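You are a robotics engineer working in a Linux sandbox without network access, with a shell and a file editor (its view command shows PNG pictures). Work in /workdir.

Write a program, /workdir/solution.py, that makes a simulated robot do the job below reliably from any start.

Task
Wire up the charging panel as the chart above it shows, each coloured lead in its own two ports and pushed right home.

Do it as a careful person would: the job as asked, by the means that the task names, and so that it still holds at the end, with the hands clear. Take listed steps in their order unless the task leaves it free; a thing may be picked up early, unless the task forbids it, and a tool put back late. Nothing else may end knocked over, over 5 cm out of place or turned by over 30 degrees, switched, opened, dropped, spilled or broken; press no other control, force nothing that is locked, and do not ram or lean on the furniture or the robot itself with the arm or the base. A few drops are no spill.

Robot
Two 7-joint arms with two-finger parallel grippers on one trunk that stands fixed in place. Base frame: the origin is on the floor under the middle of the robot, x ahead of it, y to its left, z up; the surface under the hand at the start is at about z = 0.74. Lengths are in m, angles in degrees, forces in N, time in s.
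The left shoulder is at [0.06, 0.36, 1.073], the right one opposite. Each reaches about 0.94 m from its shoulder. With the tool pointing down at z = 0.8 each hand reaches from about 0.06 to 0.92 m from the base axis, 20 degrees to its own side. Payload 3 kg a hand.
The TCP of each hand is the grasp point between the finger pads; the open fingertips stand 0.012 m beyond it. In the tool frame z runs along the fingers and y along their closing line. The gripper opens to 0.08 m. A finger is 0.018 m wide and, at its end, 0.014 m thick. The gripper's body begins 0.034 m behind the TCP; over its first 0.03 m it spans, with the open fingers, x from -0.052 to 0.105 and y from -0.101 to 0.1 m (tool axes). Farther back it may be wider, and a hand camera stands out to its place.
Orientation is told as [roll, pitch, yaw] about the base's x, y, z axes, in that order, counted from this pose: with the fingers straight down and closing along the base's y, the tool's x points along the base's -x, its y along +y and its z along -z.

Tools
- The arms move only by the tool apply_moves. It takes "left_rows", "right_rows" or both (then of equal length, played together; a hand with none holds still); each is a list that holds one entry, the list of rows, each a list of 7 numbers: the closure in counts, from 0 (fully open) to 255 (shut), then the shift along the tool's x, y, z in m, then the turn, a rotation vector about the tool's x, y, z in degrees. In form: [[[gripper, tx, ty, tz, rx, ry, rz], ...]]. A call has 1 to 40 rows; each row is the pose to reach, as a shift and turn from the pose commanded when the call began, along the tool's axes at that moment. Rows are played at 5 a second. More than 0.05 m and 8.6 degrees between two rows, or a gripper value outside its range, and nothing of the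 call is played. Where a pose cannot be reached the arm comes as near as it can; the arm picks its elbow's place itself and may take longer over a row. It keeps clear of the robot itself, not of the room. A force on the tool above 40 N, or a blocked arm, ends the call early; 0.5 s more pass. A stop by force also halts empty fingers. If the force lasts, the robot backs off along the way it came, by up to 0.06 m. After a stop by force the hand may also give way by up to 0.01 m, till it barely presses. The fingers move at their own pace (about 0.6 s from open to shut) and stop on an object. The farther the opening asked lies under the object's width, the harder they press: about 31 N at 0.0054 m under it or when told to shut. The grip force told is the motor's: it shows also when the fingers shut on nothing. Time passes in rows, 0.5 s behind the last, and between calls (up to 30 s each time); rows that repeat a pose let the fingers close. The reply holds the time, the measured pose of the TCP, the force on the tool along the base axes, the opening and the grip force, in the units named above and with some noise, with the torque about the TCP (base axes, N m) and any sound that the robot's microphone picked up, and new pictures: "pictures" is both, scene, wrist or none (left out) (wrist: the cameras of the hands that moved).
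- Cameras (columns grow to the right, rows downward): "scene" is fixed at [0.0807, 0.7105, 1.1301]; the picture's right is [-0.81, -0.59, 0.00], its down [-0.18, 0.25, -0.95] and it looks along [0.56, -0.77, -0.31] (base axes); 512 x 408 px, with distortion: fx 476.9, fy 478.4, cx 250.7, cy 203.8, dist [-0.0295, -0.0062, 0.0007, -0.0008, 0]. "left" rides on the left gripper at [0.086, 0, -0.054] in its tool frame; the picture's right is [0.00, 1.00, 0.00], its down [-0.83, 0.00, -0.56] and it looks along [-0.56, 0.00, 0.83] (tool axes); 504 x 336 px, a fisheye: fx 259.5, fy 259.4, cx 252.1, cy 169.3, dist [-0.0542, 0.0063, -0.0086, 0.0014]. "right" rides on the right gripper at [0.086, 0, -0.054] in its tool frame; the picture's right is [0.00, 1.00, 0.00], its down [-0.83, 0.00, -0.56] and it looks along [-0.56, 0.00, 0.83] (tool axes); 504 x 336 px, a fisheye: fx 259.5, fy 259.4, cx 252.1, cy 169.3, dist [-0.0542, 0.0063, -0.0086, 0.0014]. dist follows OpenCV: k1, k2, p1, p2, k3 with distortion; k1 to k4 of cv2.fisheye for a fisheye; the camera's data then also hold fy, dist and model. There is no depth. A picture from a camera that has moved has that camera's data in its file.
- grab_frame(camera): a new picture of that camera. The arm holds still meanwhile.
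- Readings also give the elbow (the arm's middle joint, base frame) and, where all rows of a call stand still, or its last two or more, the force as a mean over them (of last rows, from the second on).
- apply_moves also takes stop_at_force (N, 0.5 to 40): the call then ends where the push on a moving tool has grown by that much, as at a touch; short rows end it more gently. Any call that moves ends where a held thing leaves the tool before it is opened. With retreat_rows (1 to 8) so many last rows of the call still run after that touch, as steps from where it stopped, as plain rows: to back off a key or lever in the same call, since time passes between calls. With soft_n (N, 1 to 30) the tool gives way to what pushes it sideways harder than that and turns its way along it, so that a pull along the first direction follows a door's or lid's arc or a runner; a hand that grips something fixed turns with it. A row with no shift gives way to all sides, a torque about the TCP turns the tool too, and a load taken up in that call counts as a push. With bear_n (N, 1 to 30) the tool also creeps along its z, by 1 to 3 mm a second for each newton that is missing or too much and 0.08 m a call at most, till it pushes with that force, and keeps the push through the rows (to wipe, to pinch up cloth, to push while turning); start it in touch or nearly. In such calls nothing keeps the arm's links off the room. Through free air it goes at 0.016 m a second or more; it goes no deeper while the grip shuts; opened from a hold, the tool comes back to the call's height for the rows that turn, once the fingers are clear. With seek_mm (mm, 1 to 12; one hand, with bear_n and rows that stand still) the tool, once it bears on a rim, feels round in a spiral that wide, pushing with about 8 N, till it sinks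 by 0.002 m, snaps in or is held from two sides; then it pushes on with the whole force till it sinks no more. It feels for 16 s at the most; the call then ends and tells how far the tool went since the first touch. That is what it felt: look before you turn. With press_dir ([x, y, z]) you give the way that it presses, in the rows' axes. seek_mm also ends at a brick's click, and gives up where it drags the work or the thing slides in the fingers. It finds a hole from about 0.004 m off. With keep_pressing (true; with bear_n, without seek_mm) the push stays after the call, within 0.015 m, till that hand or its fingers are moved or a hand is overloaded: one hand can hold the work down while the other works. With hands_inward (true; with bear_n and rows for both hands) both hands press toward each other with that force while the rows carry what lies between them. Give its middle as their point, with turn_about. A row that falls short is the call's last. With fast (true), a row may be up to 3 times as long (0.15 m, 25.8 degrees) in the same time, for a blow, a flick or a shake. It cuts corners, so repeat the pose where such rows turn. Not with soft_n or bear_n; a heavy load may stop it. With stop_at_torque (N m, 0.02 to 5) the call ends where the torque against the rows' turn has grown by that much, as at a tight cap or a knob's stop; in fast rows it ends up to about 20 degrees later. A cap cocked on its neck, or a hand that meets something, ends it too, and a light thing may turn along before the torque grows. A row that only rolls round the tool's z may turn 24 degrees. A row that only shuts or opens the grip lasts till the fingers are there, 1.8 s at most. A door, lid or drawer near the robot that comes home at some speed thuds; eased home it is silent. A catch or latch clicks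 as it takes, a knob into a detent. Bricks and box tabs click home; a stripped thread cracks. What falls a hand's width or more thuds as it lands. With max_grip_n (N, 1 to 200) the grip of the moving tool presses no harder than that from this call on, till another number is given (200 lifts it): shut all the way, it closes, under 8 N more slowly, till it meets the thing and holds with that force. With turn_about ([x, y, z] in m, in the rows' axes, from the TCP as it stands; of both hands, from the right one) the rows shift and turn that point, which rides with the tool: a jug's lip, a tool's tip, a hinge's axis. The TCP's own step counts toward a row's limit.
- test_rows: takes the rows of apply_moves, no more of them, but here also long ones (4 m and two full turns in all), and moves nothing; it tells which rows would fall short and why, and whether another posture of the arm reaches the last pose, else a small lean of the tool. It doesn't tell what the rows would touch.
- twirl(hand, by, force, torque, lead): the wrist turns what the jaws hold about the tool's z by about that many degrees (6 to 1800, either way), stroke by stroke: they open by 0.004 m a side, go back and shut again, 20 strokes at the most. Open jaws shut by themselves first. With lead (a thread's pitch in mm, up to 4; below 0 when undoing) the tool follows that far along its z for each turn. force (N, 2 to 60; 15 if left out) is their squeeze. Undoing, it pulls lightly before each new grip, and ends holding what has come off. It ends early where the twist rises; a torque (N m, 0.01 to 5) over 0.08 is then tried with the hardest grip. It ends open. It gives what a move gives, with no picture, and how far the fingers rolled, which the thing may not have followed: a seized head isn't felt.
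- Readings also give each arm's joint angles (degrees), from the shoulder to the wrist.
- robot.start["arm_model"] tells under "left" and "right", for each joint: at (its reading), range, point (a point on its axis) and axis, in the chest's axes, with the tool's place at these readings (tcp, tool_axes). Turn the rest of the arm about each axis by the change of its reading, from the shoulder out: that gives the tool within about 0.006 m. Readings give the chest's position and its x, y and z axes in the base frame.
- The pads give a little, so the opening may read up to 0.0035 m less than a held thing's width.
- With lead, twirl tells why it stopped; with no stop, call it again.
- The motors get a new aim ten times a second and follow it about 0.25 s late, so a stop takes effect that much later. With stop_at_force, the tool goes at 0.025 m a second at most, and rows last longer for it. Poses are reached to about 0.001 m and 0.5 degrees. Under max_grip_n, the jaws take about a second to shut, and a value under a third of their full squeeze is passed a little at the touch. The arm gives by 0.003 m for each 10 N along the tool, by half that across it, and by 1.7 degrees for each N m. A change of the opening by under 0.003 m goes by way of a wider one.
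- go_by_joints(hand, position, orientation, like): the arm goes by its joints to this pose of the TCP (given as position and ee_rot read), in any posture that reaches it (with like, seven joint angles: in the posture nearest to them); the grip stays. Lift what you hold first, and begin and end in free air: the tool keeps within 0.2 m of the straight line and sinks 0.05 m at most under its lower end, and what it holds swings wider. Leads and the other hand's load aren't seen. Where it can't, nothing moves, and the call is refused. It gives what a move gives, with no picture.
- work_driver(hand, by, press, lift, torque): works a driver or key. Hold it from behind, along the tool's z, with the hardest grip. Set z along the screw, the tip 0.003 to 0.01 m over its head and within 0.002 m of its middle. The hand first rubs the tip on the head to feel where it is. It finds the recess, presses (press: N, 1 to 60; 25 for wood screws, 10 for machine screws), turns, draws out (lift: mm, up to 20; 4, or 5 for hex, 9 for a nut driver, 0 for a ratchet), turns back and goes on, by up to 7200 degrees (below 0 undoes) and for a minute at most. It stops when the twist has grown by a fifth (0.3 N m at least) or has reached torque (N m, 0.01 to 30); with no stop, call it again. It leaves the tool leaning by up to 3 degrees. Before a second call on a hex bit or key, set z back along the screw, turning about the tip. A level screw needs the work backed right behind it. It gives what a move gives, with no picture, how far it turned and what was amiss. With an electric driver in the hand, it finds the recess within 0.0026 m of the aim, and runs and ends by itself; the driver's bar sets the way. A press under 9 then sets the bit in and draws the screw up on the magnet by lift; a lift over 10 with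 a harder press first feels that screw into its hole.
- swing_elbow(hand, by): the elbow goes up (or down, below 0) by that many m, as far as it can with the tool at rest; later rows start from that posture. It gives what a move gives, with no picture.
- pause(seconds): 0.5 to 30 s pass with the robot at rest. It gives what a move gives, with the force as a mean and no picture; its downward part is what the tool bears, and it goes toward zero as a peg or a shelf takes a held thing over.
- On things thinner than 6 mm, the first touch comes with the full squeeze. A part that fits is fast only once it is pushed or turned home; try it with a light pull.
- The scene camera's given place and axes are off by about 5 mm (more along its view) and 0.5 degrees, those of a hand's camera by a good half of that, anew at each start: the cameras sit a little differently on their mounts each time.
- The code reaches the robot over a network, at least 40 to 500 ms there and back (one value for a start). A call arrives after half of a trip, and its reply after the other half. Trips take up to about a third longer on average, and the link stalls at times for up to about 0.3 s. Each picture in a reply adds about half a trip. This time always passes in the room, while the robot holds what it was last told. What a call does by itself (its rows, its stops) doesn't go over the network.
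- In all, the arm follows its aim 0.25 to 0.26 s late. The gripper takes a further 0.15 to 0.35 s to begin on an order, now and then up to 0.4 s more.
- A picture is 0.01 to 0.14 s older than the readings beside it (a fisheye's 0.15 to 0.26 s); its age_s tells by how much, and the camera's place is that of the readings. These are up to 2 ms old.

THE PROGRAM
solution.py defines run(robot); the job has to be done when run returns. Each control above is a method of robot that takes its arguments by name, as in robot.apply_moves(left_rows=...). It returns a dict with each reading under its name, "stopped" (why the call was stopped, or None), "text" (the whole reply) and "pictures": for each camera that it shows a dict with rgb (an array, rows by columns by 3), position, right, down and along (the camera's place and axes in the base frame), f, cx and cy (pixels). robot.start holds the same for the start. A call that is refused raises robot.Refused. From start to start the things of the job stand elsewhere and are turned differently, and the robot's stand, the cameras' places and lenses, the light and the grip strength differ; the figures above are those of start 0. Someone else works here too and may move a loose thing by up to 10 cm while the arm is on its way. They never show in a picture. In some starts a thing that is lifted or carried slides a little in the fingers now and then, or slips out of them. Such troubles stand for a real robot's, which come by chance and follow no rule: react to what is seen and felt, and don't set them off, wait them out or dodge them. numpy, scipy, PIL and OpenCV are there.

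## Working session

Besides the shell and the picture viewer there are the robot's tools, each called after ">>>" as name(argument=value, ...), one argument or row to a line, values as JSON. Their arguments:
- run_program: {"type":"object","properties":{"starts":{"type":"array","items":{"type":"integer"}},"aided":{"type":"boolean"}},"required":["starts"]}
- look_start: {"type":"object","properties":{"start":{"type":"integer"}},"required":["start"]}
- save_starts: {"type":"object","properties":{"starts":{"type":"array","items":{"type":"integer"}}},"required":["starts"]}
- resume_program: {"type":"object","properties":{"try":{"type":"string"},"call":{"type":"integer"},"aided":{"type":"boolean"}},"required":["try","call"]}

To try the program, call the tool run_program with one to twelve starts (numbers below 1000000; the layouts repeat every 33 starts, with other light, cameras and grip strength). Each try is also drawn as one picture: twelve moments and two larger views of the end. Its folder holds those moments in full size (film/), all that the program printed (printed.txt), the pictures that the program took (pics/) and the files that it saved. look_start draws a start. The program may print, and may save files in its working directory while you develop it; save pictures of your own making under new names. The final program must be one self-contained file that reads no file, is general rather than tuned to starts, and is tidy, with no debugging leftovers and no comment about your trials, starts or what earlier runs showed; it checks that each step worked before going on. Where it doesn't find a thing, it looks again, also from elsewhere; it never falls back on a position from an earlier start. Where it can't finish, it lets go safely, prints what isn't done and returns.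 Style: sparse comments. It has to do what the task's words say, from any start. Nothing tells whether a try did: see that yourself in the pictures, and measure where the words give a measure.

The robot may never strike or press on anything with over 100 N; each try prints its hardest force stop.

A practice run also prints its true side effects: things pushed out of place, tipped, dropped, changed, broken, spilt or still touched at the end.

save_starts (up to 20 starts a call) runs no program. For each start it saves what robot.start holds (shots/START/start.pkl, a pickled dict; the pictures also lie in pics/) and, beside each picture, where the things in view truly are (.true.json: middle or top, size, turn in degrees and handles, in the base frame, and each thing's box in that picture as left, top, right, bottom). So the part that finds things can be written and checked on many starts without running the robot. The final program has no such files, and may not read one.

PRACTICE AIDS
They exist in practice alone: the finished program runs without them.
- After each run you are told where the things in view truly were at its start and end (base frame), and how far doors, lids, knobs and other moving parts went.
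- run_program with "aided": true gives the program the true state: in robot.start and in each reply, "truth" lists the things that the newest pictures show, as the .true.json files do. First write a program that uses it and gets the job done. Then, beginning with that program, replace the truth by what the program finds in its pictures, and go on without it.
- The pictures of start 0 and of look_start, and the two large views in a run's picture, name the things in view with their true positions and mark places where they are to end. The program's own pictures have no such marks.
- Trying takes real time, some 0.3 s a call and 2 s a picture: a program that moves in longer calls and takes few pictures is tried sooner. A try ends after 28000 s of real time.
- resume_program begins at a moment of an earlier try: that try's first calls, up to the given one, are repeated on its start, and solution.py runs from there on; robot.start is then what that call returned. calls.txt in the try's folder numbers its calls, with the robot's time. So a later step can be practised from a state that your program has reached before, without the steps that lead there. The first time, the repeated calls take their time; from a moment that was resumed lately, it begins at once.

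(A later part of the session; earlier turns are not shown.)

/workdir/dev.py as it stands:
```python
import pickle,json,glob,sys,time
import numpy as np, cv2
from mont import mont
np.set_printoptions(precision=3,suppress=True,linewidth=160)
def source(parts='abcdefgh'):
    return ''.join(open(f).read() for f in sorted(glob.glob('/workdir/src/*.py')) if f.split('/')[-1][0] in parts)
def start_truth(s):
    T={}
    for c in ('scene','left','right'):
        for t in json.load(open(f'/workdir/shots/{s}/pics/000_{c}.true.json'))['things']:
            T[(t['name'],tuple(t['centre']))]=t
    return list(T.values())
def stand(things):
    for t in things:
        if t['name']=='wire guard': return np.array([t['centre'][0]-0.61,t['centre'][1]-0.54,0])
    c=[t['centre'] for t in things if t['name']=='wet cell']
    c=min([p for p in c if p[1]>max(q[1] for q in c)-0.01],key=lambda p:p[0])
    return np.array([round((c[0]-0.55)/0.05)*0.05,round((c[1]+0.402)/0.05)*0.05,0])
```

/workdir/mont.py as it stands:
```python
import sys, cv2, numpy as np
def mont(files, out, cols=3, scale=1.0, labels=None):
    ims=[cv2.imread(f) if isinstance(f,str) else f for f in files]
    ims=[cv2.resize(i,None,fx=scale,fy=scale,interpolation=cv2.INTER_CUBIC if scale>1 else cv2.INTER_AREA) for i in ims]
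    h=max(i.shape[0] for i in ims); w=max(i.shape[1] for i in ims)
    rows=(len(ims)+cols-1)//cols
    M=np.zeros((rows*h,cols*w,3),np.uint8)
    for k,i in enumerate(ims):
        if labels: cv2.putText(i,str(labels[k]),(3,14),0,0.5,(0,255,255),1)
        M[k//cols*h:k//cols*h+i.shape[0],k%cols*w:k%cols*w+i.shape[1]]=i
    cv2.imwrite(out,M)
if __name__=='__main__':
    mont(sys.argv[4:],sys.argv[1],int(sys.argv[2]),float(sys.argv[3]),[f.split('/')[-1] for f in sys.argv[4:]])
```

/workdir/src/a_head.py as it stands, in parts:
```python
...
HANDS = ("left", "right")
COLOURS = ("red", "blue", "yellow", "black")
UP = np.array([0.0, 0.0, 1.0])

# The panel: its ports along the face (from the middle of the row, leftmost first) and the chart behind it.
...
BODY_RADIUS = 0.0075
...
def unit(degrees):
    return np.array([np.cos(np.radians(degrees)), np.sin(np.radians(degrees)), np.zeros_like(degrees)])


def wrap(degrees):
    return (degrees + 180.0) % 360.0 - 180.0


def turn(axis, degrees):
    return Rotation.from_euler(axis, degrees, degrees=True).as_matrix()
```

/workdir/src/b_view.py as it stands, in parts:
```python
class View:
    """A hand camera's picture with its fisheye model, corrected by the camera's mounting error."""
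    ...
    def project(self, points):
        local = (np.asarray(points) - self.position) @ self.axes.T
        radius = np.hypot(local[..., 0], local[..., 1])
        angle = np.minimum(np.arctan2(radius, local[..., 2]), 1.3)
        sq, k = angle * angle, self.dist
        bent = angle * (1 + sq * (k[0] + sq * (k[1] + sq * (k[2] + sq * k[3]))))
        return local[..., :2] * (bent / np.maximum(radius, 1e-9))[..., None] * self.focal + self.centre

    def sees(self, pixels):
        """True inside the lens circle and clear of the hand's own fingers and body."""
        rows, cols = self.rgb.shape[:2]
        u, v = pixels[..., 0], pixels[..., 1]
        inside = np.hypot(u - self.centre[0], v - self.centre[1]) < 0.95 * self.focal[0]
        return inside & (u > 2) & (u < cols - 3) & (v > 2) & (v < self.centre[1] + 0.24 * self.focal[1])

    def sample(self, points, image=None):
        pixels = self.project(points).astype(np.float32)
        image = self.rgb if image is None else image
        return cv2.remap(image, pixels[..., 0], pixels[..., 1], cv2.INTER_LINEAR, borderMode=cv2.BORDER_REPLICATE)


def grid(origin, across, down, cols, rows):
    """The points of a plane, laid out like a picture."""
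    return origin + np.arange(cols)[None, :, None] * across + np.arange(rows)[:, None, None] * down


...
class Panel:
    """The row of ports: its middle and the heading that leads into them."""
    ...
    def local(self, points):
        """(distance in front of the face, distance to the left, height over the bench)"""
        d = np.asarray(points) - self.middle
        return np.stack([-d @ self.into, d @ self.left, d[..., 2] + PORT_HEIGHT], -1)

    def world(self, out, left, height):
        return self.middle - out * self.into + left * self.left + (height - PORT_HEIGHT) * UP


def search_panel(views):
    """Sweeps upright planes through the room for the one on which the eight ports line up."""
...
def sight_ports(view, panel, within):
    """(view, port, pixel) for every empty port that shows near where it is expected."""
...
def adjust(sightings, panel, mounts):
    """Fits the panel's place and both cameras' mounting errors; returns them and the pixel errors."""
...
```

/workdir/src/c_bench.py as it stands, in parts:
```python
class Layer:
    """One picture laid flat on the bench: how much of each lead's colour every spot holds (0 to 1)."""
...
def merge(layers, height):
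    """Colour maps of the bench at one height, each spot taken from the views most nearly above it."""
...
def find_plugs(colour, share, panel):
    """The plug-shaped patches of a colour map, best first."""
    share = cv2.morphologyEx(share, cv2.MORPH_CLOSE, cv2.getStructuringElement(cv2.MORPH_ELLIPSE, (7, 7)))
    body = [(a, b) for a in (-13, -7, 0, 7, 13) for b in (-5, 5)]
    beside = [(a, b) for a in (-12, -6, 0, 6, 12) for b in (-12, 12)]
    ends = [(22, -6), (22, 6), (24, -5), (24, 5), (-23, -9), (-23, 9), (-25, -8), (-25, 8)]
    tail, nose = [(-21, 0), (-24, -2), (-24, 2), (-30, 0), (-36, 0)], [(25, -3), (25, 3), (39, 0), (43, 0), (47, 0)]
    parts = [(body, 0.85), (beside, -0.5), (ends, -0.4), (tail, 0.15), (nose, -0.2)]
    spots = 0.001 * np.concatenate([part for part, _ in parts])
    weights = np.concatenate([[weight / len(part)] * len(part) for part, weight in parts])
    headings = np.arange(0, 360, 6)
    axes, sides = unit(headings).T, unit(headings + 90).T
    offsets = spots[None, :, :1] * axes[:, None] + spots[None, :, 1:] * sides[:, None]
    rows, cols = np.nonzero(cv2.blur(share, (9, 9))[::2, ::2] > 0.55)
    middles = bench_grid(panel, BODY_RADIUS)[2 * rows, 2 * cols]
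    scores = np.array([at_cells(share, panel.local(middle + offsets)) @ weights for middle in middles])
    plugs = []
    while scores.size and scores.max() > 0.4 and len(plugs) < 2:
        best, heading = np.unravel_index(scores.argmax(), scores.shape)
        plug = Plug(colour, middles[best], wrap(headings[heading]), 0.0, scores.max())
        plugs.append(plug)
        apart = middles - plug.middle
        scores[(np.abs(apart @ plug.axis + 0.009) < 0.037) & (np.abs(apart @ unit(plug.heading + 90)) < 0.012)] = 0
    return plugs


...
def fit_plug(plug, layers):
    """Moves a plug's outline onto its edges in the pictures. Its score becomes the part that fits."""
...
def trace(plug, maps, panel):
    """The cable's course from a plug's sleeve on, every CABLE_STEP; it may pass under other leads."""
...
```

View /workdir/v/m.png

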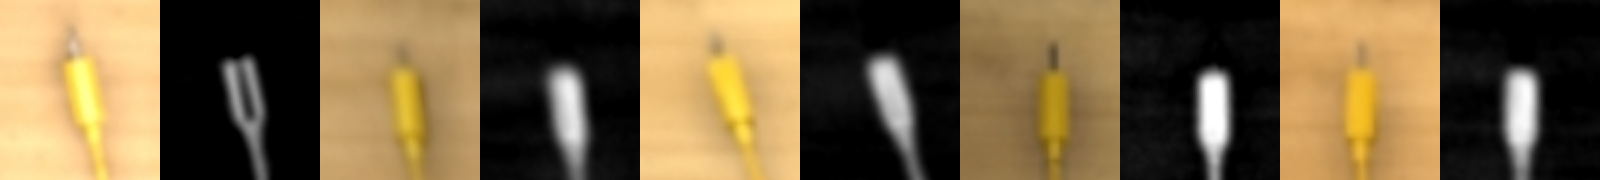

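```bash
cd /workdir && df -h . | tail -1 && python3 - <<'E'
s=open('src/c_bench.py').read()
s=s.replace("    body = [(a, b) for a in (-13","    share = share / np.maximum(maximum_filter(cv2.blur(share, (5, 5)), 21), 0.45)\n    body = [(a, b) for a in (-13")
open('src/c_bench.py','w').write(s)
E
cat > src/d_arms.py <<'E'


class Trouble(Exception):
    """A step did not go as planned."""


class Pose(namedtuple("Pose", "position heading tilt")):
    """A hand's pose: the fingers point down, swung up toward the heading by the tilt."""

    @property
    def axes(self):
        return turn("z", self.heading) @ turn("y", -self.tilt) @ DOWN

    def shifted(self, shift):
        return self._replace(position=self.position + shift)


def wrist_heading(hand, heading):
    """The same heading, counted the way round that this wrist can turn."""
    return wrap(heading + 70 * SIDE[hand]) - 70 * SIDE[hand]


class Arms:
    """Turns poses into rows, and keeps the newest readings and all that was heard."""

    def __init__(self, robot):
        self.robot = robot
        self.state = dict(robot.start)
        self.closure = dict.fromkeys(HANDS, 0.0)
        self.heard = []

    def axes(self, hand):
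        return Rotation.from_euler("xyz", self.state[hand + "_ee_rot"], degrees=True).as_matrix() @ DOWN

    def pose(self, hand):
        axes = self.axes(hand)
        heading = wrist_heading(hand, np.degrees(np.arctan2(-axes[0, 1], axes[1, 1])))
        tilt = np.degrees(np.arctan2(axes[:, 2] @ unit(heading), -axes[2, 2]))
        return Pose(np.array(self.state[hand + "_position"], float), heading, tilt)

    def width(self, hand):
        return self.state[hand + "_width"]

    def between(self, hand, way, step, swing):
        """The poses on the way, at most a step and a swing apart."""
        poses, last = [], self.pose(hand)
        for goal in way:
            goal = goal._replace(heading=wrist_heading(hand, goal.heading))
            turning = np.hypot(goal.heading - last.heading, goal.tilt - last.tilt)
            count = int(max(np.linalg.norm(goal.position - last.position) / step, turning / swing)) + 1
            poses += [Pose(*(a + (b - a) * (i + 1) / count for a, b in zip(last, goal))) for i in range(count)]
            last = goal
        return poses

    def rows(self, hand, poses):
        origin, axes = self.pose(hand).position, self.axes(hand)
        return [[self.closure[hand], *(axes.T @ (pose.position - origin)).tolist(),
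                 *Rotation.from_matrix(axes.T @ pose.axes).as_rotvec(degrees=True).tolist()] for pose in poses]

    def play(self, rows, **options):
        reply = self.robot.apply_moves(**{hand + "_rows": [rows[hand]] for hand in rows}, **options)
        self.state.update(reply)
        self.heard += [line for line in reply["text"].splitlines() if "heard" in line]
        return reply

    def move(self, ways, step=0.035, swing=7.0, hold=0, pictures=None, **options):
        """Takes each hand along its list of poses; raises Trouble where it doesn't get there."""
        poses = {hand: self.between(hand, way, step, swing) for hand, way in ways.items()}
        count = max(map(len, poses.values())) + hold
        poses = {hand: way + way[-1:] * (count - len(way)) for hand, way in poses.items()}
        for first in range(0, count, 40):
            if pictures and first + 40 >= count:
                options["pictures"] = pictures
            reply = self.play({hand: self.rows(hand, way[first:first + 40]) for hand, way in poses.items()}, **options)
            if reply["stopped"]:
                raise Trouble(reply["stopped"])
        return reply

    def reaches(self, hand, way):
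        rows = self.rows(hand, self.between(hand, way, 0.15, 40.0))
        return self.robot.test_rows(**{hand + "_rows": [rows]})

    def set_jaws(self, hand, width):
        self.closure[hand] = 255 * (1 - width / FULL_WIDTH)

    def jaws(self, hand, width):
        self.set_jaws(hand, width)
        self.play({hand: [[self.closure[hand], 0, 0, 0, 0, 0, 0]] * 3})
        return self.width(hand)
E
python3 - <<'E'
s=open('/workdir/src/a_head.py').read()
s=s.replace('UP = np.array([0.0, 0.0, 1.0])\n','SIDE = {"left": 1, "right": -1}\nUP = np.array([0.0, 0.0, 1.0])\nDOWN = np.diag([-1.0, 1.0, -1.0])\nFULL_WIDTH = 0.08\n')
open('/workdir/src/a_head.py','w').write(s)
E
cat > devwrap.py <<'E'


# ---- development wrapper ----
import pickle, traceback
_LOG = []
def note(*a):
    _LOG.append(("note", a))
class _Proxy:
    def __init__(s, r): s._r = r; s.start = r.start; s.Refused = r.Refused; s._add("start", {}, r.start)
    def _add(s, name, kw, res):
        d = {k: v for k, v in res.items() if k != "pictures"}
        d["pictures"] = {c: {k: v for k, v in p.items() if k != "rgb"} for c, p in (res.get("pictures") or {}).items()}
        _LOG.append((name, kw, d))
    def __getattr__(s, name):
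        def call(**kw):
            res = getattr(s._r, name)(**kw); s._add(name, kw, res); return res
        return call
_run = run
def run(robot):
    try:
        _run(_Proxy(robot))
    except Exception:
        print(traceback.format_exc()[-900:])
    finally:
        pickle.dump(_LOG, open("log.pkl", "wb"))
E
cat >> dev.py <<'E'
def load(run):
    """log entries with rgb put back"""
    run=glob.glob(f'/workdir/runs/{run}')[0]
    L=pickle.load(open(run+'/log.pkl','rb')); files={c:sorted(glob.glob(f'{run}/pics/*_{c}.png')) for c in ('left','right','scene')}
    for e in L:
        if e[0]!='note':
            for c,p in e[2]['pictures'].items():
                p['file']=files[c].pop(0); p['rgb']=cv2.imread(p['file'])[...,::-1].copy()
    return L
E
cat > exp/e8.py <<'E'


def run(robot):
    arms = Arms(robot); mounts = {h: np.zeros(6) for h in HANDS}
    def look(poses):
        r = arms.move({h: [p] for h, p in poses.items()}, hold=2, pictures="wrist")
        return [View(r["pictures"][h], h, mounts[h]) for h in poses]
    def both(out, left, height, heading, tilt):
        return look({h: Pose(P.world(out, SIDE[h] * left, height), P.heading + heading, tilt) for h in HANDS})
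    V = look({h: Pose(np.array([0.52, 0.22 * SIDE[h], 1.02]), 0, 35) for h in HANDS})
    sc, P = search_panel(V)
    P, M, e = adjust([x for v in V for x in sight_ports(v, P, 0.012)], P, mounts); mounts.update(M)
    V += both(0.15, 0.19, 0.21, 0, 0) + both(0.13, 0.19, 0.13, 22, 22) + both(0.13, 0.19, 0.13, -22, 22)
    for w in (0.012, 0.004):
        P, M, e = adjust([x for v in V for x in sight_ports(v, P, w)], P, mounts); mounts.update(M)
    note("cal", list(P.middle) + [P.heading], dict(mounts)); print("cal", P.middle.round(4), len(e), e.max().round(2))
    note("chart"); both(0.16, 0.17, 0.42, 0, 35)
    park = {h: Pose(np.array([0.5, 0.45 * SIDE[h], 1.05]), 0, 0) for h in HANDS}
    def survey():
        note("survey")
        for h in HANDS: arms.set_jaws(h, 0.08)
        Ls = [Layer(v, P) for v in both(0.17, 0.19, 0.25, 0, -5) + both(0.19, 0.19, 0.25, 0, -38)]
        arms.move({h: [park[h]] for h in HANDS})
        M, C = merge(Ls, BODY_RADIUS), merge(Ls, 0.002)
        pl = {c: sorted([fit_plug(p, Ls) for p in find_plugs(c, M[c], P)], key=lambda p: p.middle[1]) for c in COLOURS}
        return pl, C
    def pinch(h, tr, i, lift, dest, dhead, back):
        t = tr[i - 1] - tr[i + 1] if i else tr[0] - tr[1]; hd = np.degrees(np.arctan2(t[1], t[0]))
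        flip = 180 if abs(wrap(hd + 20 * SIDE[h])) > 90 else 0
        g = Pose(np.array([*tr[i][:2], P.bench + 0.0135]), hd + flip, 0)
        arms.set_jaws(h, 0.022)
        t = arms.reaches(h, [g.shifted(0.08 * UP), g]); print({k: v for k, v in t.items() if k not in ('truth', 'pictures')} if i < 3 else '')
        arms.move({h: [g.shifted(0.08 * UP)]}, hold=1, pictures="wrist")
        arms.move({h: [g.shifted(0.015 * UP)]}, step=0.02)
        try: arms.move({h: [g]}, step=0.004, stop_at_force=6)
        except Trouble as t: print("T", t)
        print("w", arms.jaws(h, 0), (arms.pose(h).position[2] - P.bench).round(4), arms.state[h + "_wrist_force"])
        d = Pose(np.array([*dest[:2], P.bench + 0.018]), g.heading if dhead is None else wrap(dhead + flip), 0)
        if dhead == "lat": pass
        arms.move({h: [g.shifted(lift * UP)]}, step=0.02, pictures="scene")
        arms.move({h: [d.shifted(lift * UP - back)]}, step=0.02, hold=2, pictures="scene")
        arms.move({h: [d.shifted(0.25 * lift * UP - 0.35 * back), d]}, step=0.015, pictures="scene")
        print("w", arms.width(h)); arms.jaws(h, 0.022)
        arms.move({h: [d.shifted(0.12 * UP)]})
    try:
        pl, C = survey()
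        tr = trace(pl["yellow"][0], C, P)
        pinch("left", tr, 2, 0.05, P.world(0.29, 0.12, 0), -30, 0.0 * P.into)
        pl, C = survey()
        tr = trace(pl["red"][0], C, P); t = tr[17] - tr[19]
        pinch("left", tr, 18, 0.2, P.world(0.25, 0.177, 0), 90 * np.sign(t[1]), -0.14 * P.into)
        pl, C = survey()
        tr = trace(pl["black"][0], C, P)
        pinch("right", tr, 25, 0.2, tr[25] + 0.06 * P.left - 0.02 * P.into, None, -0.14 * P.into)
        survey()
    except Trouble as t:
        print("Trouble", t)
E
cat src/[a-d]*.py exp/e8.py devwrap.py > solution.py && python3 -c "import solution"
```

```text
/dev/vda        252G  1.7G   80G   3% /
```

>>> run_program(
  starts=[3,10],
  aided=true,
)

```text
start 3: the program ran to its end; ended at 133 s after 47 calls; force stops 2, the hardest at 40 N; side effects: none; picture: runs/008_start3/film.png
truly, at the start (base frame, m): red patch lead middle [0.618, -0.177, 0.743]; red banana plug middle [0.672, -0.081, 0.747], turned 130.0 degrees; red banana plug middle [0.723, -0.143, 0.747], turned 130.0 degrees; yellow patch lead middle [0.577, 0.259, 0.743]; yellow banana plug middle [0.74, 0.287, 0.747], turned 71.0 degrees; yellow banana plug middle [0.69, 0.139, 0.747], turned 71.0 degrees; blue patch lead middle [0.616, 0.057, 0.743]; blue banana plug middle [0.725, 0.077, 0.747], turned 79.0 degrees; blue banana plug middle [0.71, -0.002, 0.747], turned 79.0 degrees; black patch lead middle [0.539, -0.33, 0.743]; black banana plug middle [0.659, -0.216, 0.747], turned 105.0 degrees; black banana plug middle [0.7, -0.366, 0.747], turned 105.0 degrees; wire guard middle [0.66, 0.44, 0.783], turned 90.0 degrees; swivel hook middle [0.555, 0.445, 0.767], turned -90.0 degrees; wet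 cell middle [0.6, -0.502, 0.792], turned -94.0 degrees
truly, at the end (base frame, m): red patch lead middle [0.615, -0.178, 0.743]; red banana plug middle [0.669, -0.084, 0.748], turned 129.0 degrees; red banana plug middle [0.722, -0.144, 0.748], turned 129.0 degrees; yellow patch lead middle [0.53, 0.244, 0.743]; yellow banana plug middle [0.74, 0.287, 0.748], turned 79.0 degrees; yellow banana plug middle [0.551, 0.064, 0.748], turned 48.0 degrees; blue patch lead middle [0.616, 0.057, 0.743]; blue banana plug middle [0.725, 0.077, 0.748], turned 79.0 degrees; blue banana plug middle [0.71, -0.002, 0.748], turned 79.0 degrees; black patch lead middle [0.55, -0.176, 0.744]; black banana plug middle [0.673, -0.242, 0.748], turned -100.0 degrees; black banana plug middle [0.591, -0.29, 0.748], turned 179.0 degrees; wet cell middle [0.6, -0.502, 0.792], turned -94.0 degrees; bulb middle [0.56, 0.55, 0.773], turned 90.0 degrees; swivel hook middle [0.555, 0.445, 0.767], turned -90.0 degrees; wet cell middle [0.6, -0.587, 0.792], turned -87.0 degrees
cal [ 0.8003 -0.0271  0.7841] 31 0.5
{'stopped': None, 'text': 'every row is in reach', 'every row is in reach': ''}
T stopped in row 5 (left hand): the force on the tool passed its limit at 40 N (the readings are from after the stop); the commanded pose is now the measured one
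w 0.0026 0.0143 [-1.3, -0.8, -1.0]
w 0.0026

w 0.0029 0.0152 [0.1, -0.8, 2.5]
w 0.0

T stopped in row 4 (right hand): the force on the tool changed by as much as was asked; the commanded pose now lies on the row's line, as far along as the tool got
w 0.0029 0.0144 [0.9, 1.2, -1.0]
w 0.0029

start 10: the program ran to its end; ended at 124 s after 47 calls; force stops 0; side effects: none; picture: runs/008_start10/film.png
truly, at the start (base frame, m): red patch lead middle [0.541, -0.018, 0.743]; red banana plug middle [0.615, 0.065, 0.747], turned 117.0 degrees; red banana plug middle [0.651, -0.007, 0.747], turned 117.0 degrees; yellow patch lead middle [0.53, 0.237, 0.743]; yellow banana plug middle [0.647, 0.354, 0.747], turned 107.0 degrees; yellow banana plug middle [0.693, 0.205, 0.747], turned 107.0 degrees; blue patch lead middle [0.588, 0.083, 0.743]; blue banana plug middle [0.694, 0.122, 0.747], turned 85.0 degrees; blue banana plug middle [0.687, 0.043, 0.747], turned 85.0 degrees; black patch lead middle [0.46, -0.266, 0.743]; black banana plug middle [0.571, -0.143, 0.747], turned 110.0 degrees; black banana plug middle [0.623, -0.29, 0.747], turned 110.0 degrees; wet cell middle [0.55, -0.452, 0.792], turned -94.0 degrees; wet cell middle [0.655, -0.452, 0.792], turned -88.0 degrees; wet cell middle [0.76, -0.452, 0.792], turned 94.0 degrees; wet cell middle [0.55, -0.537, 0.792], turned -87.0 degrees
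truly, at the end (base frame, m): red patch lead middle [0.548, 0.202, 0.743]; red banana plug middle [0.651, 0.247, 0.748], turned 90.0 degrees; red banana plug middle [0.65, 0.165, 0.748], turned 96.0 degrees; yellow patch lead middle [0.447, 0.271, 0.743]; yellow banana plug middle [0.647, 0.353, 0.748], turned 106.0 degrees; yellow banana plug middle [0.505, 0.117, 0.748], turned 60.0 degrees; blue patch lead middle [0.588, 0.082, 0.743]; blue banana plug middle [0.694, 0.122, 0.747], turned 85.0 degrees; blue banana plug middle [0.687, 0.042, 0.748], turned 85.0 degrees; black patch lead middle [0.484, -0.22, 0.747]; black banana plug middle [0.6, -0.18, 0.748], turned 85.0 degrees; black banana plug middle [0.638, -0.191, 0.749], turned 129.0 degrees; wet cell middle [0.55, -0.452, 0.792], turned -94.0 degrees; wet cell middle [0.55, -0.537, 0.792], turned -87.0 degrees; swivel hook middle [0.505, 0.495, 0.767], turned -90.0 degrees; wire guard middle [0.61, 0.49, 0.783], turned 90.0 degrees
cal [0.7504 0.0234 0.7851] 31 0.38
{'stopped': None, 'text': 'every row is in reach', 'every row is in reach': ''}
w 0.0028 0.0156 [0.1, 0.2, 0.8]
w 0.0028

w 0.0032 0.0147 [0.5, -0.2, 0.2]
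w 0.0033

w 0.0027 0.014 [0.5, 0.1, 1.0]
w 0.0027
```

```bash
cd /workdir && cat > t_show.py <<'E'
from dev import *
exec(source('abc'))
def surveys(L):
    """yields (time, truth, layers) for every survey in a log"""
    cal=[e[1] for e in L if e[0]=='note' and e[1][0]=='cal'][-1]; P=Panel(*cal[1]); M=cal[2]
    for i,e in enumerate(L):
        if e[0]=='note' and e[1][0]=='survey':
            pics=[(c,p,x[2]) for x in L[i+1:i+9] if x[0]!='note' for c,p in x[2]['pictures'].items() if c!='scene'][:4]
            if len(pics)==4: yield pics[0][2]['time_s'],P,[View(p,c,M[c]) for c,p,_ in pics],[x for _,_,x in pics]
def top(P,V,px=0.0015,h=0.005):
    G=grid(P.world(-0.07,0.46,h),-px*P.left,-px*P.into,int(0.92/px),int(0.53/px)); acc=0;w=0
    for v in V:
        k=v.sees(v.project(G))/np.linalg.norm(G-v.position,axis=2)**40
        acc=acc+v.sample(G)*k[...,None]; w=w+k
    return (acc/(w[...,None]+1e-9)).astype(np.uint8)[...,::-1].copy()
if __name__=='__main__':
    ims=[];lab=[]
    for a in sys.argv[3:]:
        r,_,sl=a.partition(':'); S=list(surveys(load(r))); idx=eval('list(range(len(S)))['+(sl or ':')+']')
        for k in idx:
            t,P,V,_=S[k]; ims.append(top(P,V,float(sys.argv[2])/1000)); lab.append(f'{r} #{k} t={t}')
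    mont(ims,'v/m.png',int(sys.argv[1]),1,lab)
E
python3 t_show.py 4 2 008_start3 008_start10; python3 mont.py v/m2.png 6 0.6 runs/008_start10/pics/*scene.png; python3 - <<'E'
from dev import *
L=load('008_start3')
for e in L:
    if e[0]!='note' and (e[2].get('stopped') or 'heard' in e[2].get('text','')): print(e[0],e[2]['time_s'],e[2]['stopped'],e[2]['left_position'],e[2]['left_wrist_force'],[l for l in e[2]['text'].split('\n') if 'heard' in l])
i=[k for k,e in enumerate(L) if e[0]=='test_rows'][0]
for e in L[i+1:i+5]: print(e[2]['time_s'],e[2]['left_position'],e[2]['left_ee_rot'],e[2]['left_wrist_force'],e[2]['left_wrist_torque'],np.array(e[1]['left_rows'][0])[:,3])
E
```

```text
apply_moves 37.7 stopped in row 5 (left hand): the force on the tool passed its limit at 40 N (the readings are from after the stop); the commanded pose is now the measured one [0.6412, 0.155, 0.7523] [0.6, 0.4, 1.3] []
apply_moves 72.6 stopped in row 1 (left hand): the force on the tool passed its limit at 40 N (the readings are from after the stop); the commanded pose is now the measured one [0.5756, -0.2114, 0.7533] [0.1, -0.8, 2.5] []
apply_moves 108.7 stopped in row 4 (right hand): the force on the tool changed by as much as was asked; the commanded pose now lies on the row's line, as far along as the tool got [0.4998, 0.4502, 1.0501] [0.2, 0.2, 0.7] []
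34.1 [0.6437, 0.1546, 0.8309] [0.3, 0.2, -18.9] [0.6, 0.1, 0.2] [0.0, -0.02, -0.01] [0.018 0.036 0.054 0.073 0.091 0.109 0.127 0.145 0.163 0.182 0.2   0.218 0.218]
35.8 [0.6424, 0.1555, 0.7676] [0.0, -0.2, -18.9] [-0.5, 1.1, -0.8] [-0.04, 0.0, -0.01] [0.016 0.032 0.048 0.064]
37.7 [0.6412, 0.155, 0.7523] [0.0, -0.1, -19.4] [0.6, 0.4, 1.3] [-0.01, -0.02, 0.0] [0.003 0.006 0.01  0.013 0.016]
39.5 [0.6412, 0.155, 0.7524] [0.0, -0.1, -19.4] [-1.3, -0.8, -1.0] [0.0, 0.01, 0.02] [0. 0. 0.]
```

View /workdir/v/m.png

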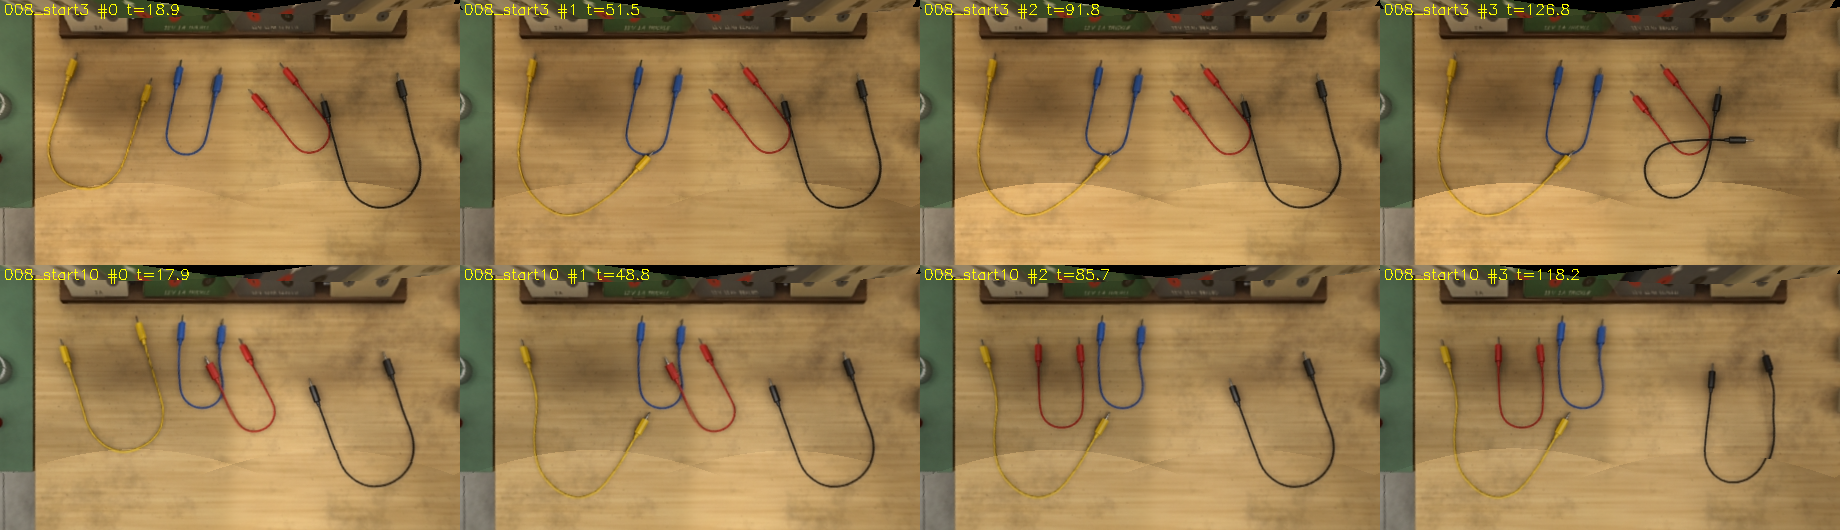

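View /workdir/v/m2.png

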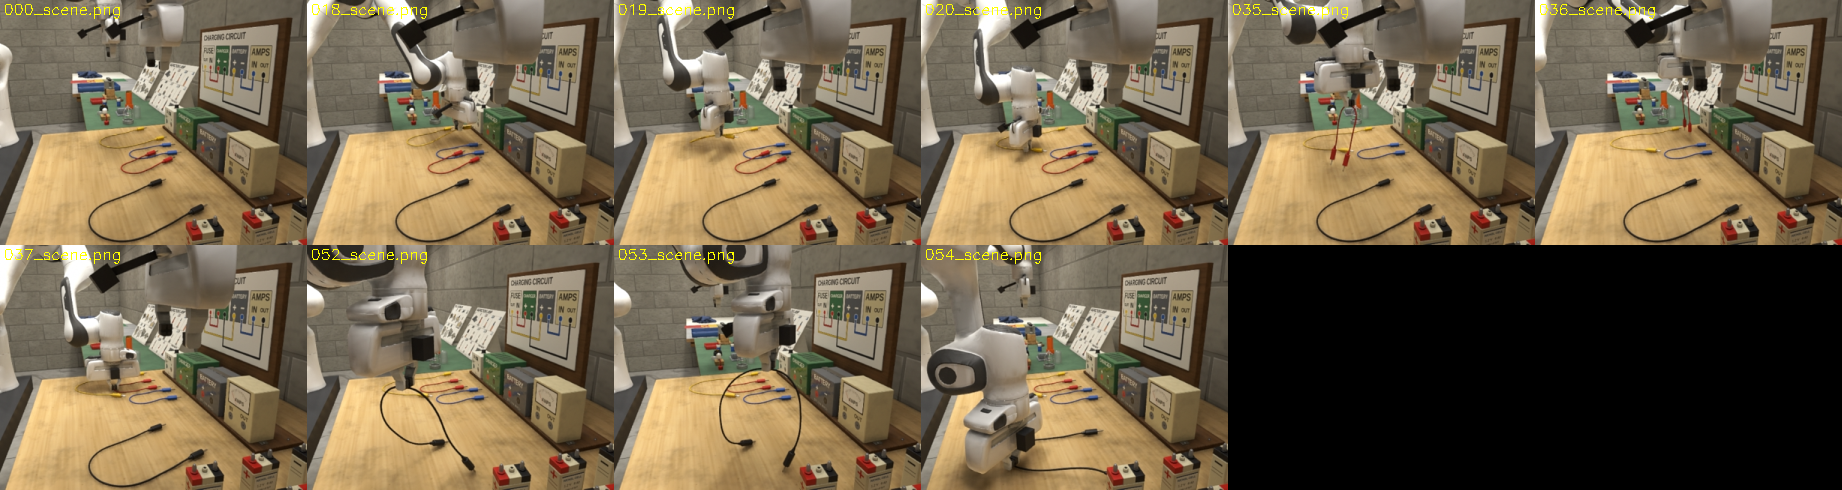

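```bash
cd /workdir && python3 - <<'E'
from dev import *
exec(source('abc'))
L=load('008_start3')
i=[k for k,e in enumerate(L) if e[0]=='test_rows'][1]
for e in L[i+1:i+8]: print(e[2]['time_s'],e[2]['left_position'],e[2]['left_ee_rot'],e[2]['left_wrist_force'],e[2]['left_width'],e[2]['left_gripper_force'],e[2]['left_joint angles'],(e[2]['stopped'] or '')[:50],len(e[1]['left_rows'][0]))
ims=[e[2]['pictures']['scene']['file'] for e in L[i+1:i+9] if e[0]!='note' and 'scene' in e[2]['pictures']][:2]
ims=[cv2.imread(f) for f in ims]+[cv2.imread(L[i+1][2]['pictures']['left']['file'])]
k=[k for k,e in enumerate(L) if e[0]=='note' and e[1][0]=='chart'][0]
cal=[e[1] for e in L if e[0]=='note' and e[1][0]=='cal'][-1]; P=Panel(*cal[1]); M=cal[2]
for h in HANDS:
    v=View(L[k+1][2]['pictures'][h],h,M[h]); G=grid(P.world(-CHART_DEPTH,0.25,0.40),-0.001*P.left,-0.001*UP,500,260)
    ims.append((v.sample(G)*(0.6+0.4*v.sees(v.project(G)))[...,None]).astype(np.uint8)[...,::-1].copy())
mont(ims,'v/m.png',3,1)
from t_show import surveys
for r in ('008_start3','008_start10'):
  for t,P,V,X in list(surveys(load(r)))[:1]:
    Ls=[Layer(v,P) for v in V]; M=merge(Ls,BODY_RADIUS); T=[t for x in X for t in x['truth'] if 'plug' in t['name']] if isinstance(X[0]['truth'],list) else [t for x in X for t in x['truth']['things'] if 'plug' in t['name']]
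    for c in COLOURS:
        for p in find_plugs(c,M[c],P):
            q=fit_plug(p,Ls); tt=min(T,key=lambda t:np.linalg.norm(t['centre']-p.at(0.009))); d=1e3*(q.at(0.009)-tt['centre'])
            print(c,'%.2f %.2f'%(p.score,q.score),'along %.1f side %.1f up %.1f head %.1f pitch %.1f'%(d@q.axis,d@unit(q.heading+90),d[2],wrap(q.heading-tt['yaw']%180+90),q.pitch))
E
```

```text
68.1 [0.58, -0.2112, 0.8307] [0.1, 0.3, -48.8] [0.0, 0.1, 0.6] 0.0226 0.0 [34.4, 61.5, 22.5, 61.2, -22.7, 61.4, 8.1]  22
69.8 [0.5765, -0.2118, 0.7679] [0.1, -0.2, -48.8] [-0.3, 0.2, 1.2] 0.0226 0.1 [35.6, 67.5, 20.9, 59.5, -23.4, 56.5, 8.5]  4
71.6 [0.5756, -0.2116, 0.7525] [-0.1, -0.2, -49.1] [-1.1, 0.3, 1.9] 0.0225 0.0 [35.7, 69.2, 20.7, 58.8, -23.5, 55.5, 8.0]  5
72.6 [0.5756, -0.2114, 0.7533] [0.2, -0.2, -49.1] [0.1, -0.8, 2.5] 0.0029 32.4 [35.9, 69.0, 20.5, 58.9, -23.6, 55.5, 8.2] stopped in row 1 (left hand): the force on the too 3
75.3 [0.5766, -0.2106, 0.9509] [0.1, -0.2, -49.1] [0.4, -1.1, -0.5] 0.0 24.3 [34.1, 51.4, 23.4, 61.4, -19.3, 70.5, 6.7]  10
80.4 [0.6909, 0.1493, 0.9551] [-0.2, -0.2, -89.7] [0.5, 0.3, 0.9] 0.0 24.5 [-7.4, 30.4, 30.0, 97.9, -17.3, 56.5, -60.8]  21
84.7 [0.5484, 0.1516, 0.7565] [-0.1, -0.2, -90.2] [0.2, 0.5, -0.2] 0.0 25.1 [-1.0, 34.6, 20.6, 127.1, -30.1, 23.0, -45.9]  17
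red 0.97 0.50 along 0.7 side -0.1 up -1.0 head -1.3 pitch -6.6
red 0.94 0.49 along 1.3 side -0.2 up -1.2 head -3.8 pitch -6.8
blue 0.96 0.48 along 0.2 side -0.3 up 1.0 head -1.6 pitch -2.9
blue 0.89 0.48 along -0.7 side -0.4 up 0.8 head -4.9 pitch -1.3
yellow 0.90 0.48 along 0.0 side -0.0 up -0.0 head 1.5 pitch -5.5
yellow 0.85 0.39 along 0.3 side -0.2 up -0.3 head 3.2 pitch -1.2
black 0.94 0.67 along 0.8 side 0.7 up -1.3 head -0.1 pitch -0.4
black 0.88 0.29 along 0.7 side 0.4 up -1.2 head 2.8 pitch 4.4
red 0.93 0.52 along -0.0 side -0.2 up 0.9 head -0.7 pitch -4.1
red 0.91 0.50 along 0.2 side 0.9 up 0.7 head 0.6 pitch -2.8
blue 0.94 0.47 along 0.1 side 0.4 up 0.6 head -1.4 pitch -6.0
blue 0.86 0.49 along -0.4 side -0.4 up 1.3 head -2.2 pitch -3.3
yellow 0.86 0.46 along -0.3 side 0.4 up 0.4 head 0.6 pitch -6.4
yellow 0.81 0.40 along 0.2 side 0.5 up -0.0 head 3.8 pitch -7.1
black 0.94 1.00 along 0.2 side -0.1 up -0.5 head -1.0 pitch 1.6
black 0.89 0.50 along 0.3 side 1.5 up 1.2 head 1.1 pitch 1.4
```

View /workdir/v/m.png

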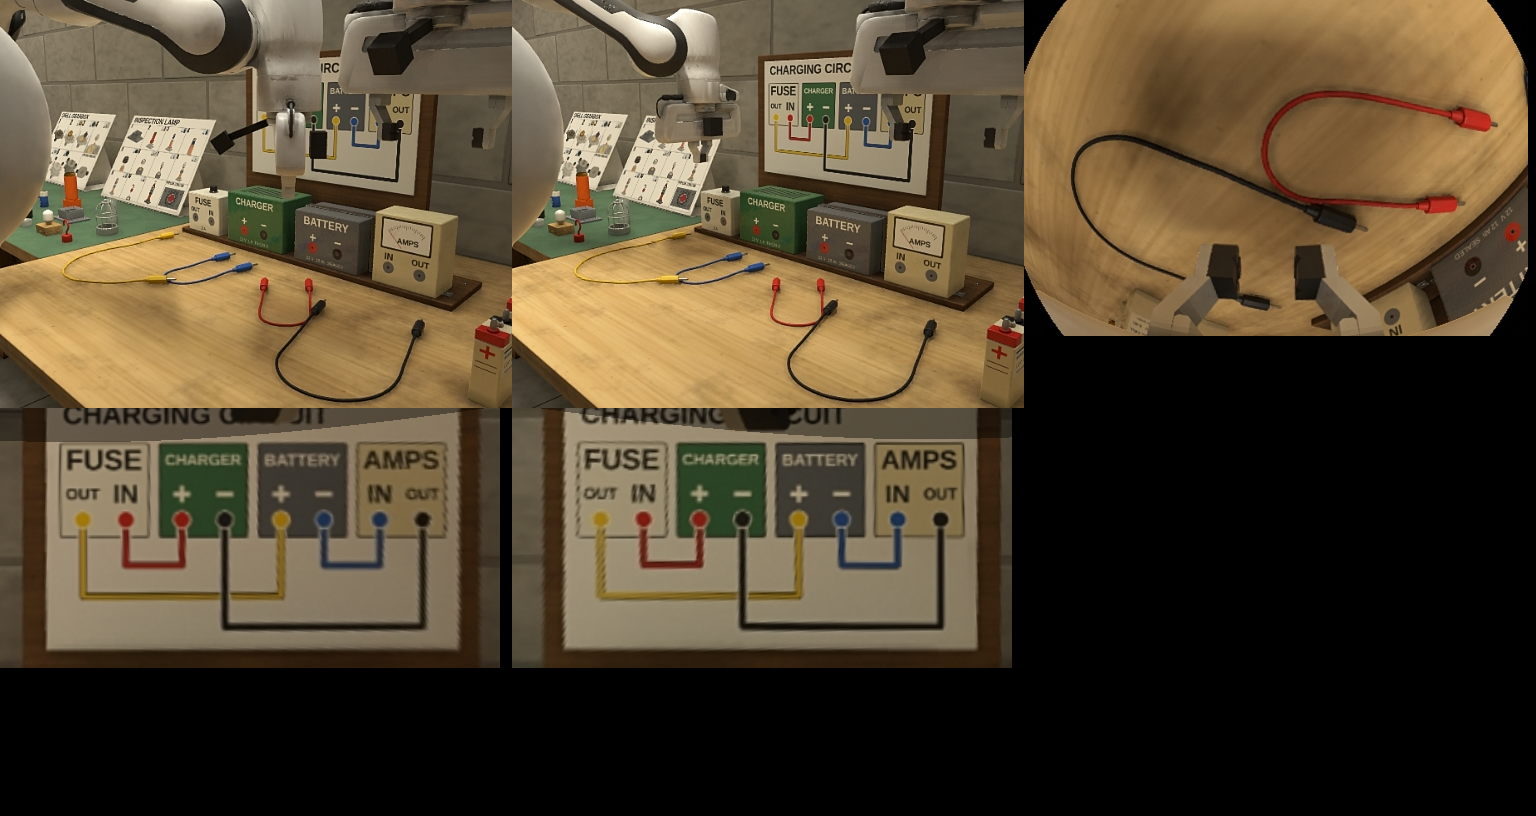

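```bash
cd /workdir && python3 - <<'E'
from dev import *
exec(source('abcd'))
O=pickle.load(open('v/stands.pkl','rb'))
box=np.array([[x,y,z] for x in (-0.032,0.032) for y in (-0.101,0.101) for z in (-0.034,-0.11)]+[[0.105,y,-0.05] for y in (-.02,.02)])
T0=start_truth(0)
print([(t['name'],t['centre'],t['size'],t['yaw']) for t in T0 if 'plug' not in t['name'] and 'lead' not in t['name']])
for s in range(33):
    o=O[s]; T=start_truth(s); P=Panel(*(np.array([0.75,0.073,0.786])+o),0); line=f'{s:2d} '
    for c,sg in (('yellow',1),('black',-1)):
        t=max([t for t in T if t['name']==c+' banana plug'],key=lambda t:sg*t['centre'][1]); hd=t['yaw']%180-90; m=np.array(t['centre'])-0.009*unit(hd)
        ext=[]
        for back,tilt in ((0.0125,28),(0.04,0),(0.10,0)):
            p=Pose(m-back*unit(hd),hd,tilt); ext.append((sg*P.local(p.position+box@p.axes.T)[:,1]).max())
        l=P.local(m); line+='%s out %.2f left %5.2f hd %3.0f ext %s | '%(c[0],l[0],l[1],hd,np.round(ext,3)) if min(ext[:1])>0.415 else ' '*58
    if line[3:].strip(): print(line)
E
```

```text
[('wire guard', [0.61, 0.54, 0.783], [0.057, 0.057, 0.087], 90.0), ('swivel hook', [0.505, 0.545, 0.767], [0.029, 0.024, 0.055], -90.0), ('wet cell', [0.55, -0.402, 0.792], [0.032, 0.052, 0.105], -94.0), ('wet cell', [0.655, -0.402, 0.792], [0.032, 0.052, 0.105], -88.0)]
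 0 y out 0.08 left  0.29 hd -29 ext [0.424 0.415 0.444] | b out 0.11 left -0.32 hd  18 ext [0.446 0.44  0.459] | 
 3 y out 0.07 left  0.32 hd -19 ext [0.443 0.436 0.455] | b out 0.11 left -0.34 hd  15 ext [0.463 0.458 0.473] | 
 4                                                           b out 0.13 left -0.32 hd   5 ext [0.427 0.426 0.431] | 
 5 y out 0.10 left  0.30 hd -14 ext [0.416 0.411 0.425] |                                                           
 6 y out 0.06 left  0.34 hd -19 ext [0.462 0.455 0.474] |                                                           
 8 y out 0.08 left  0.31 hd -12 ext [0.425 0.421 0.433] |                                                           
10 y out 0.11 left  0.33 hd  17 ext [0.425 0.423 0.405] | b out 0.14 left -0.32 hd  20 ext [0.443 0.436 0.456] | 
11 y out 0.08 left  0.33 hd  -1 ext [0.434 0.433 0.434] |                                                           
12                                                           b out 0.13 left -0.32 hd  17 ext [0.448 0.442 0.46 ] | 
14                                                           b out 0.08 left -0.35 hd   8 ext [0.462 0.459 0.468] | 
15                                                           b out 0.08 left -0.35 hd   2 ext [0.451 0.451 0.453] | 
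16 y out 0.10 left  0.32 hd  -6 ext [0.43  0.428 0.434] |                                                           
17 y out 0.09 left  0.32 hd   7 ext [0.418 0.417 0.41 ] |                                                           
18                                                           b out 0.06 left -0.36 hd   1 ext [0.464 0.463 0.464] | 
19 y out 0.11 left  0.32 hd   1 ext [0.421 0.421 0.42 ] |                                                           
20 y out 0.09 left  0.30 hd -13 ext [0.421 0.417 0.43 ] | b out 0.06 left -0.31 hd  32 ext [0.449 0.439 0.47 ] | 
21                                                           b out 0.09 left -0.36 hd  -2 ext [0.457 0.456 0.454] | 
22                                                           b out 0.06 left -0.35 hd  14 ext [0.473 0.468 0.482] | 
23                                                           b out 0.12 left -0.32 hd  29 ext [0.451 0.442 0.471] | 
24                                                           b out 0.14 left -0.32 hd  22 ext [0.446 0.438 0.46 ] | 
26 y out 0.06 left  0.34 hd -16 ext [0.464 0.458 0.475] |                                                           
28                                                           b out 0.15 left -0.33 hd   2 ext [0.429 0.429 0.431] | 
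29                                                           b out 0.07 left -0.35 hd   9 ext [0.468 0.464 0.474] | 
30 y out 0.06 left  0.35 hd  -1 ext [0.457 0.456 0.457] |                                                           
31 y out 0.09 left  0.33 hd   8 ext [0.431 0.43  0.421] | b out 0.07 left -0.33 hd  14 ext [0.452 0.447 0.461] | 
```

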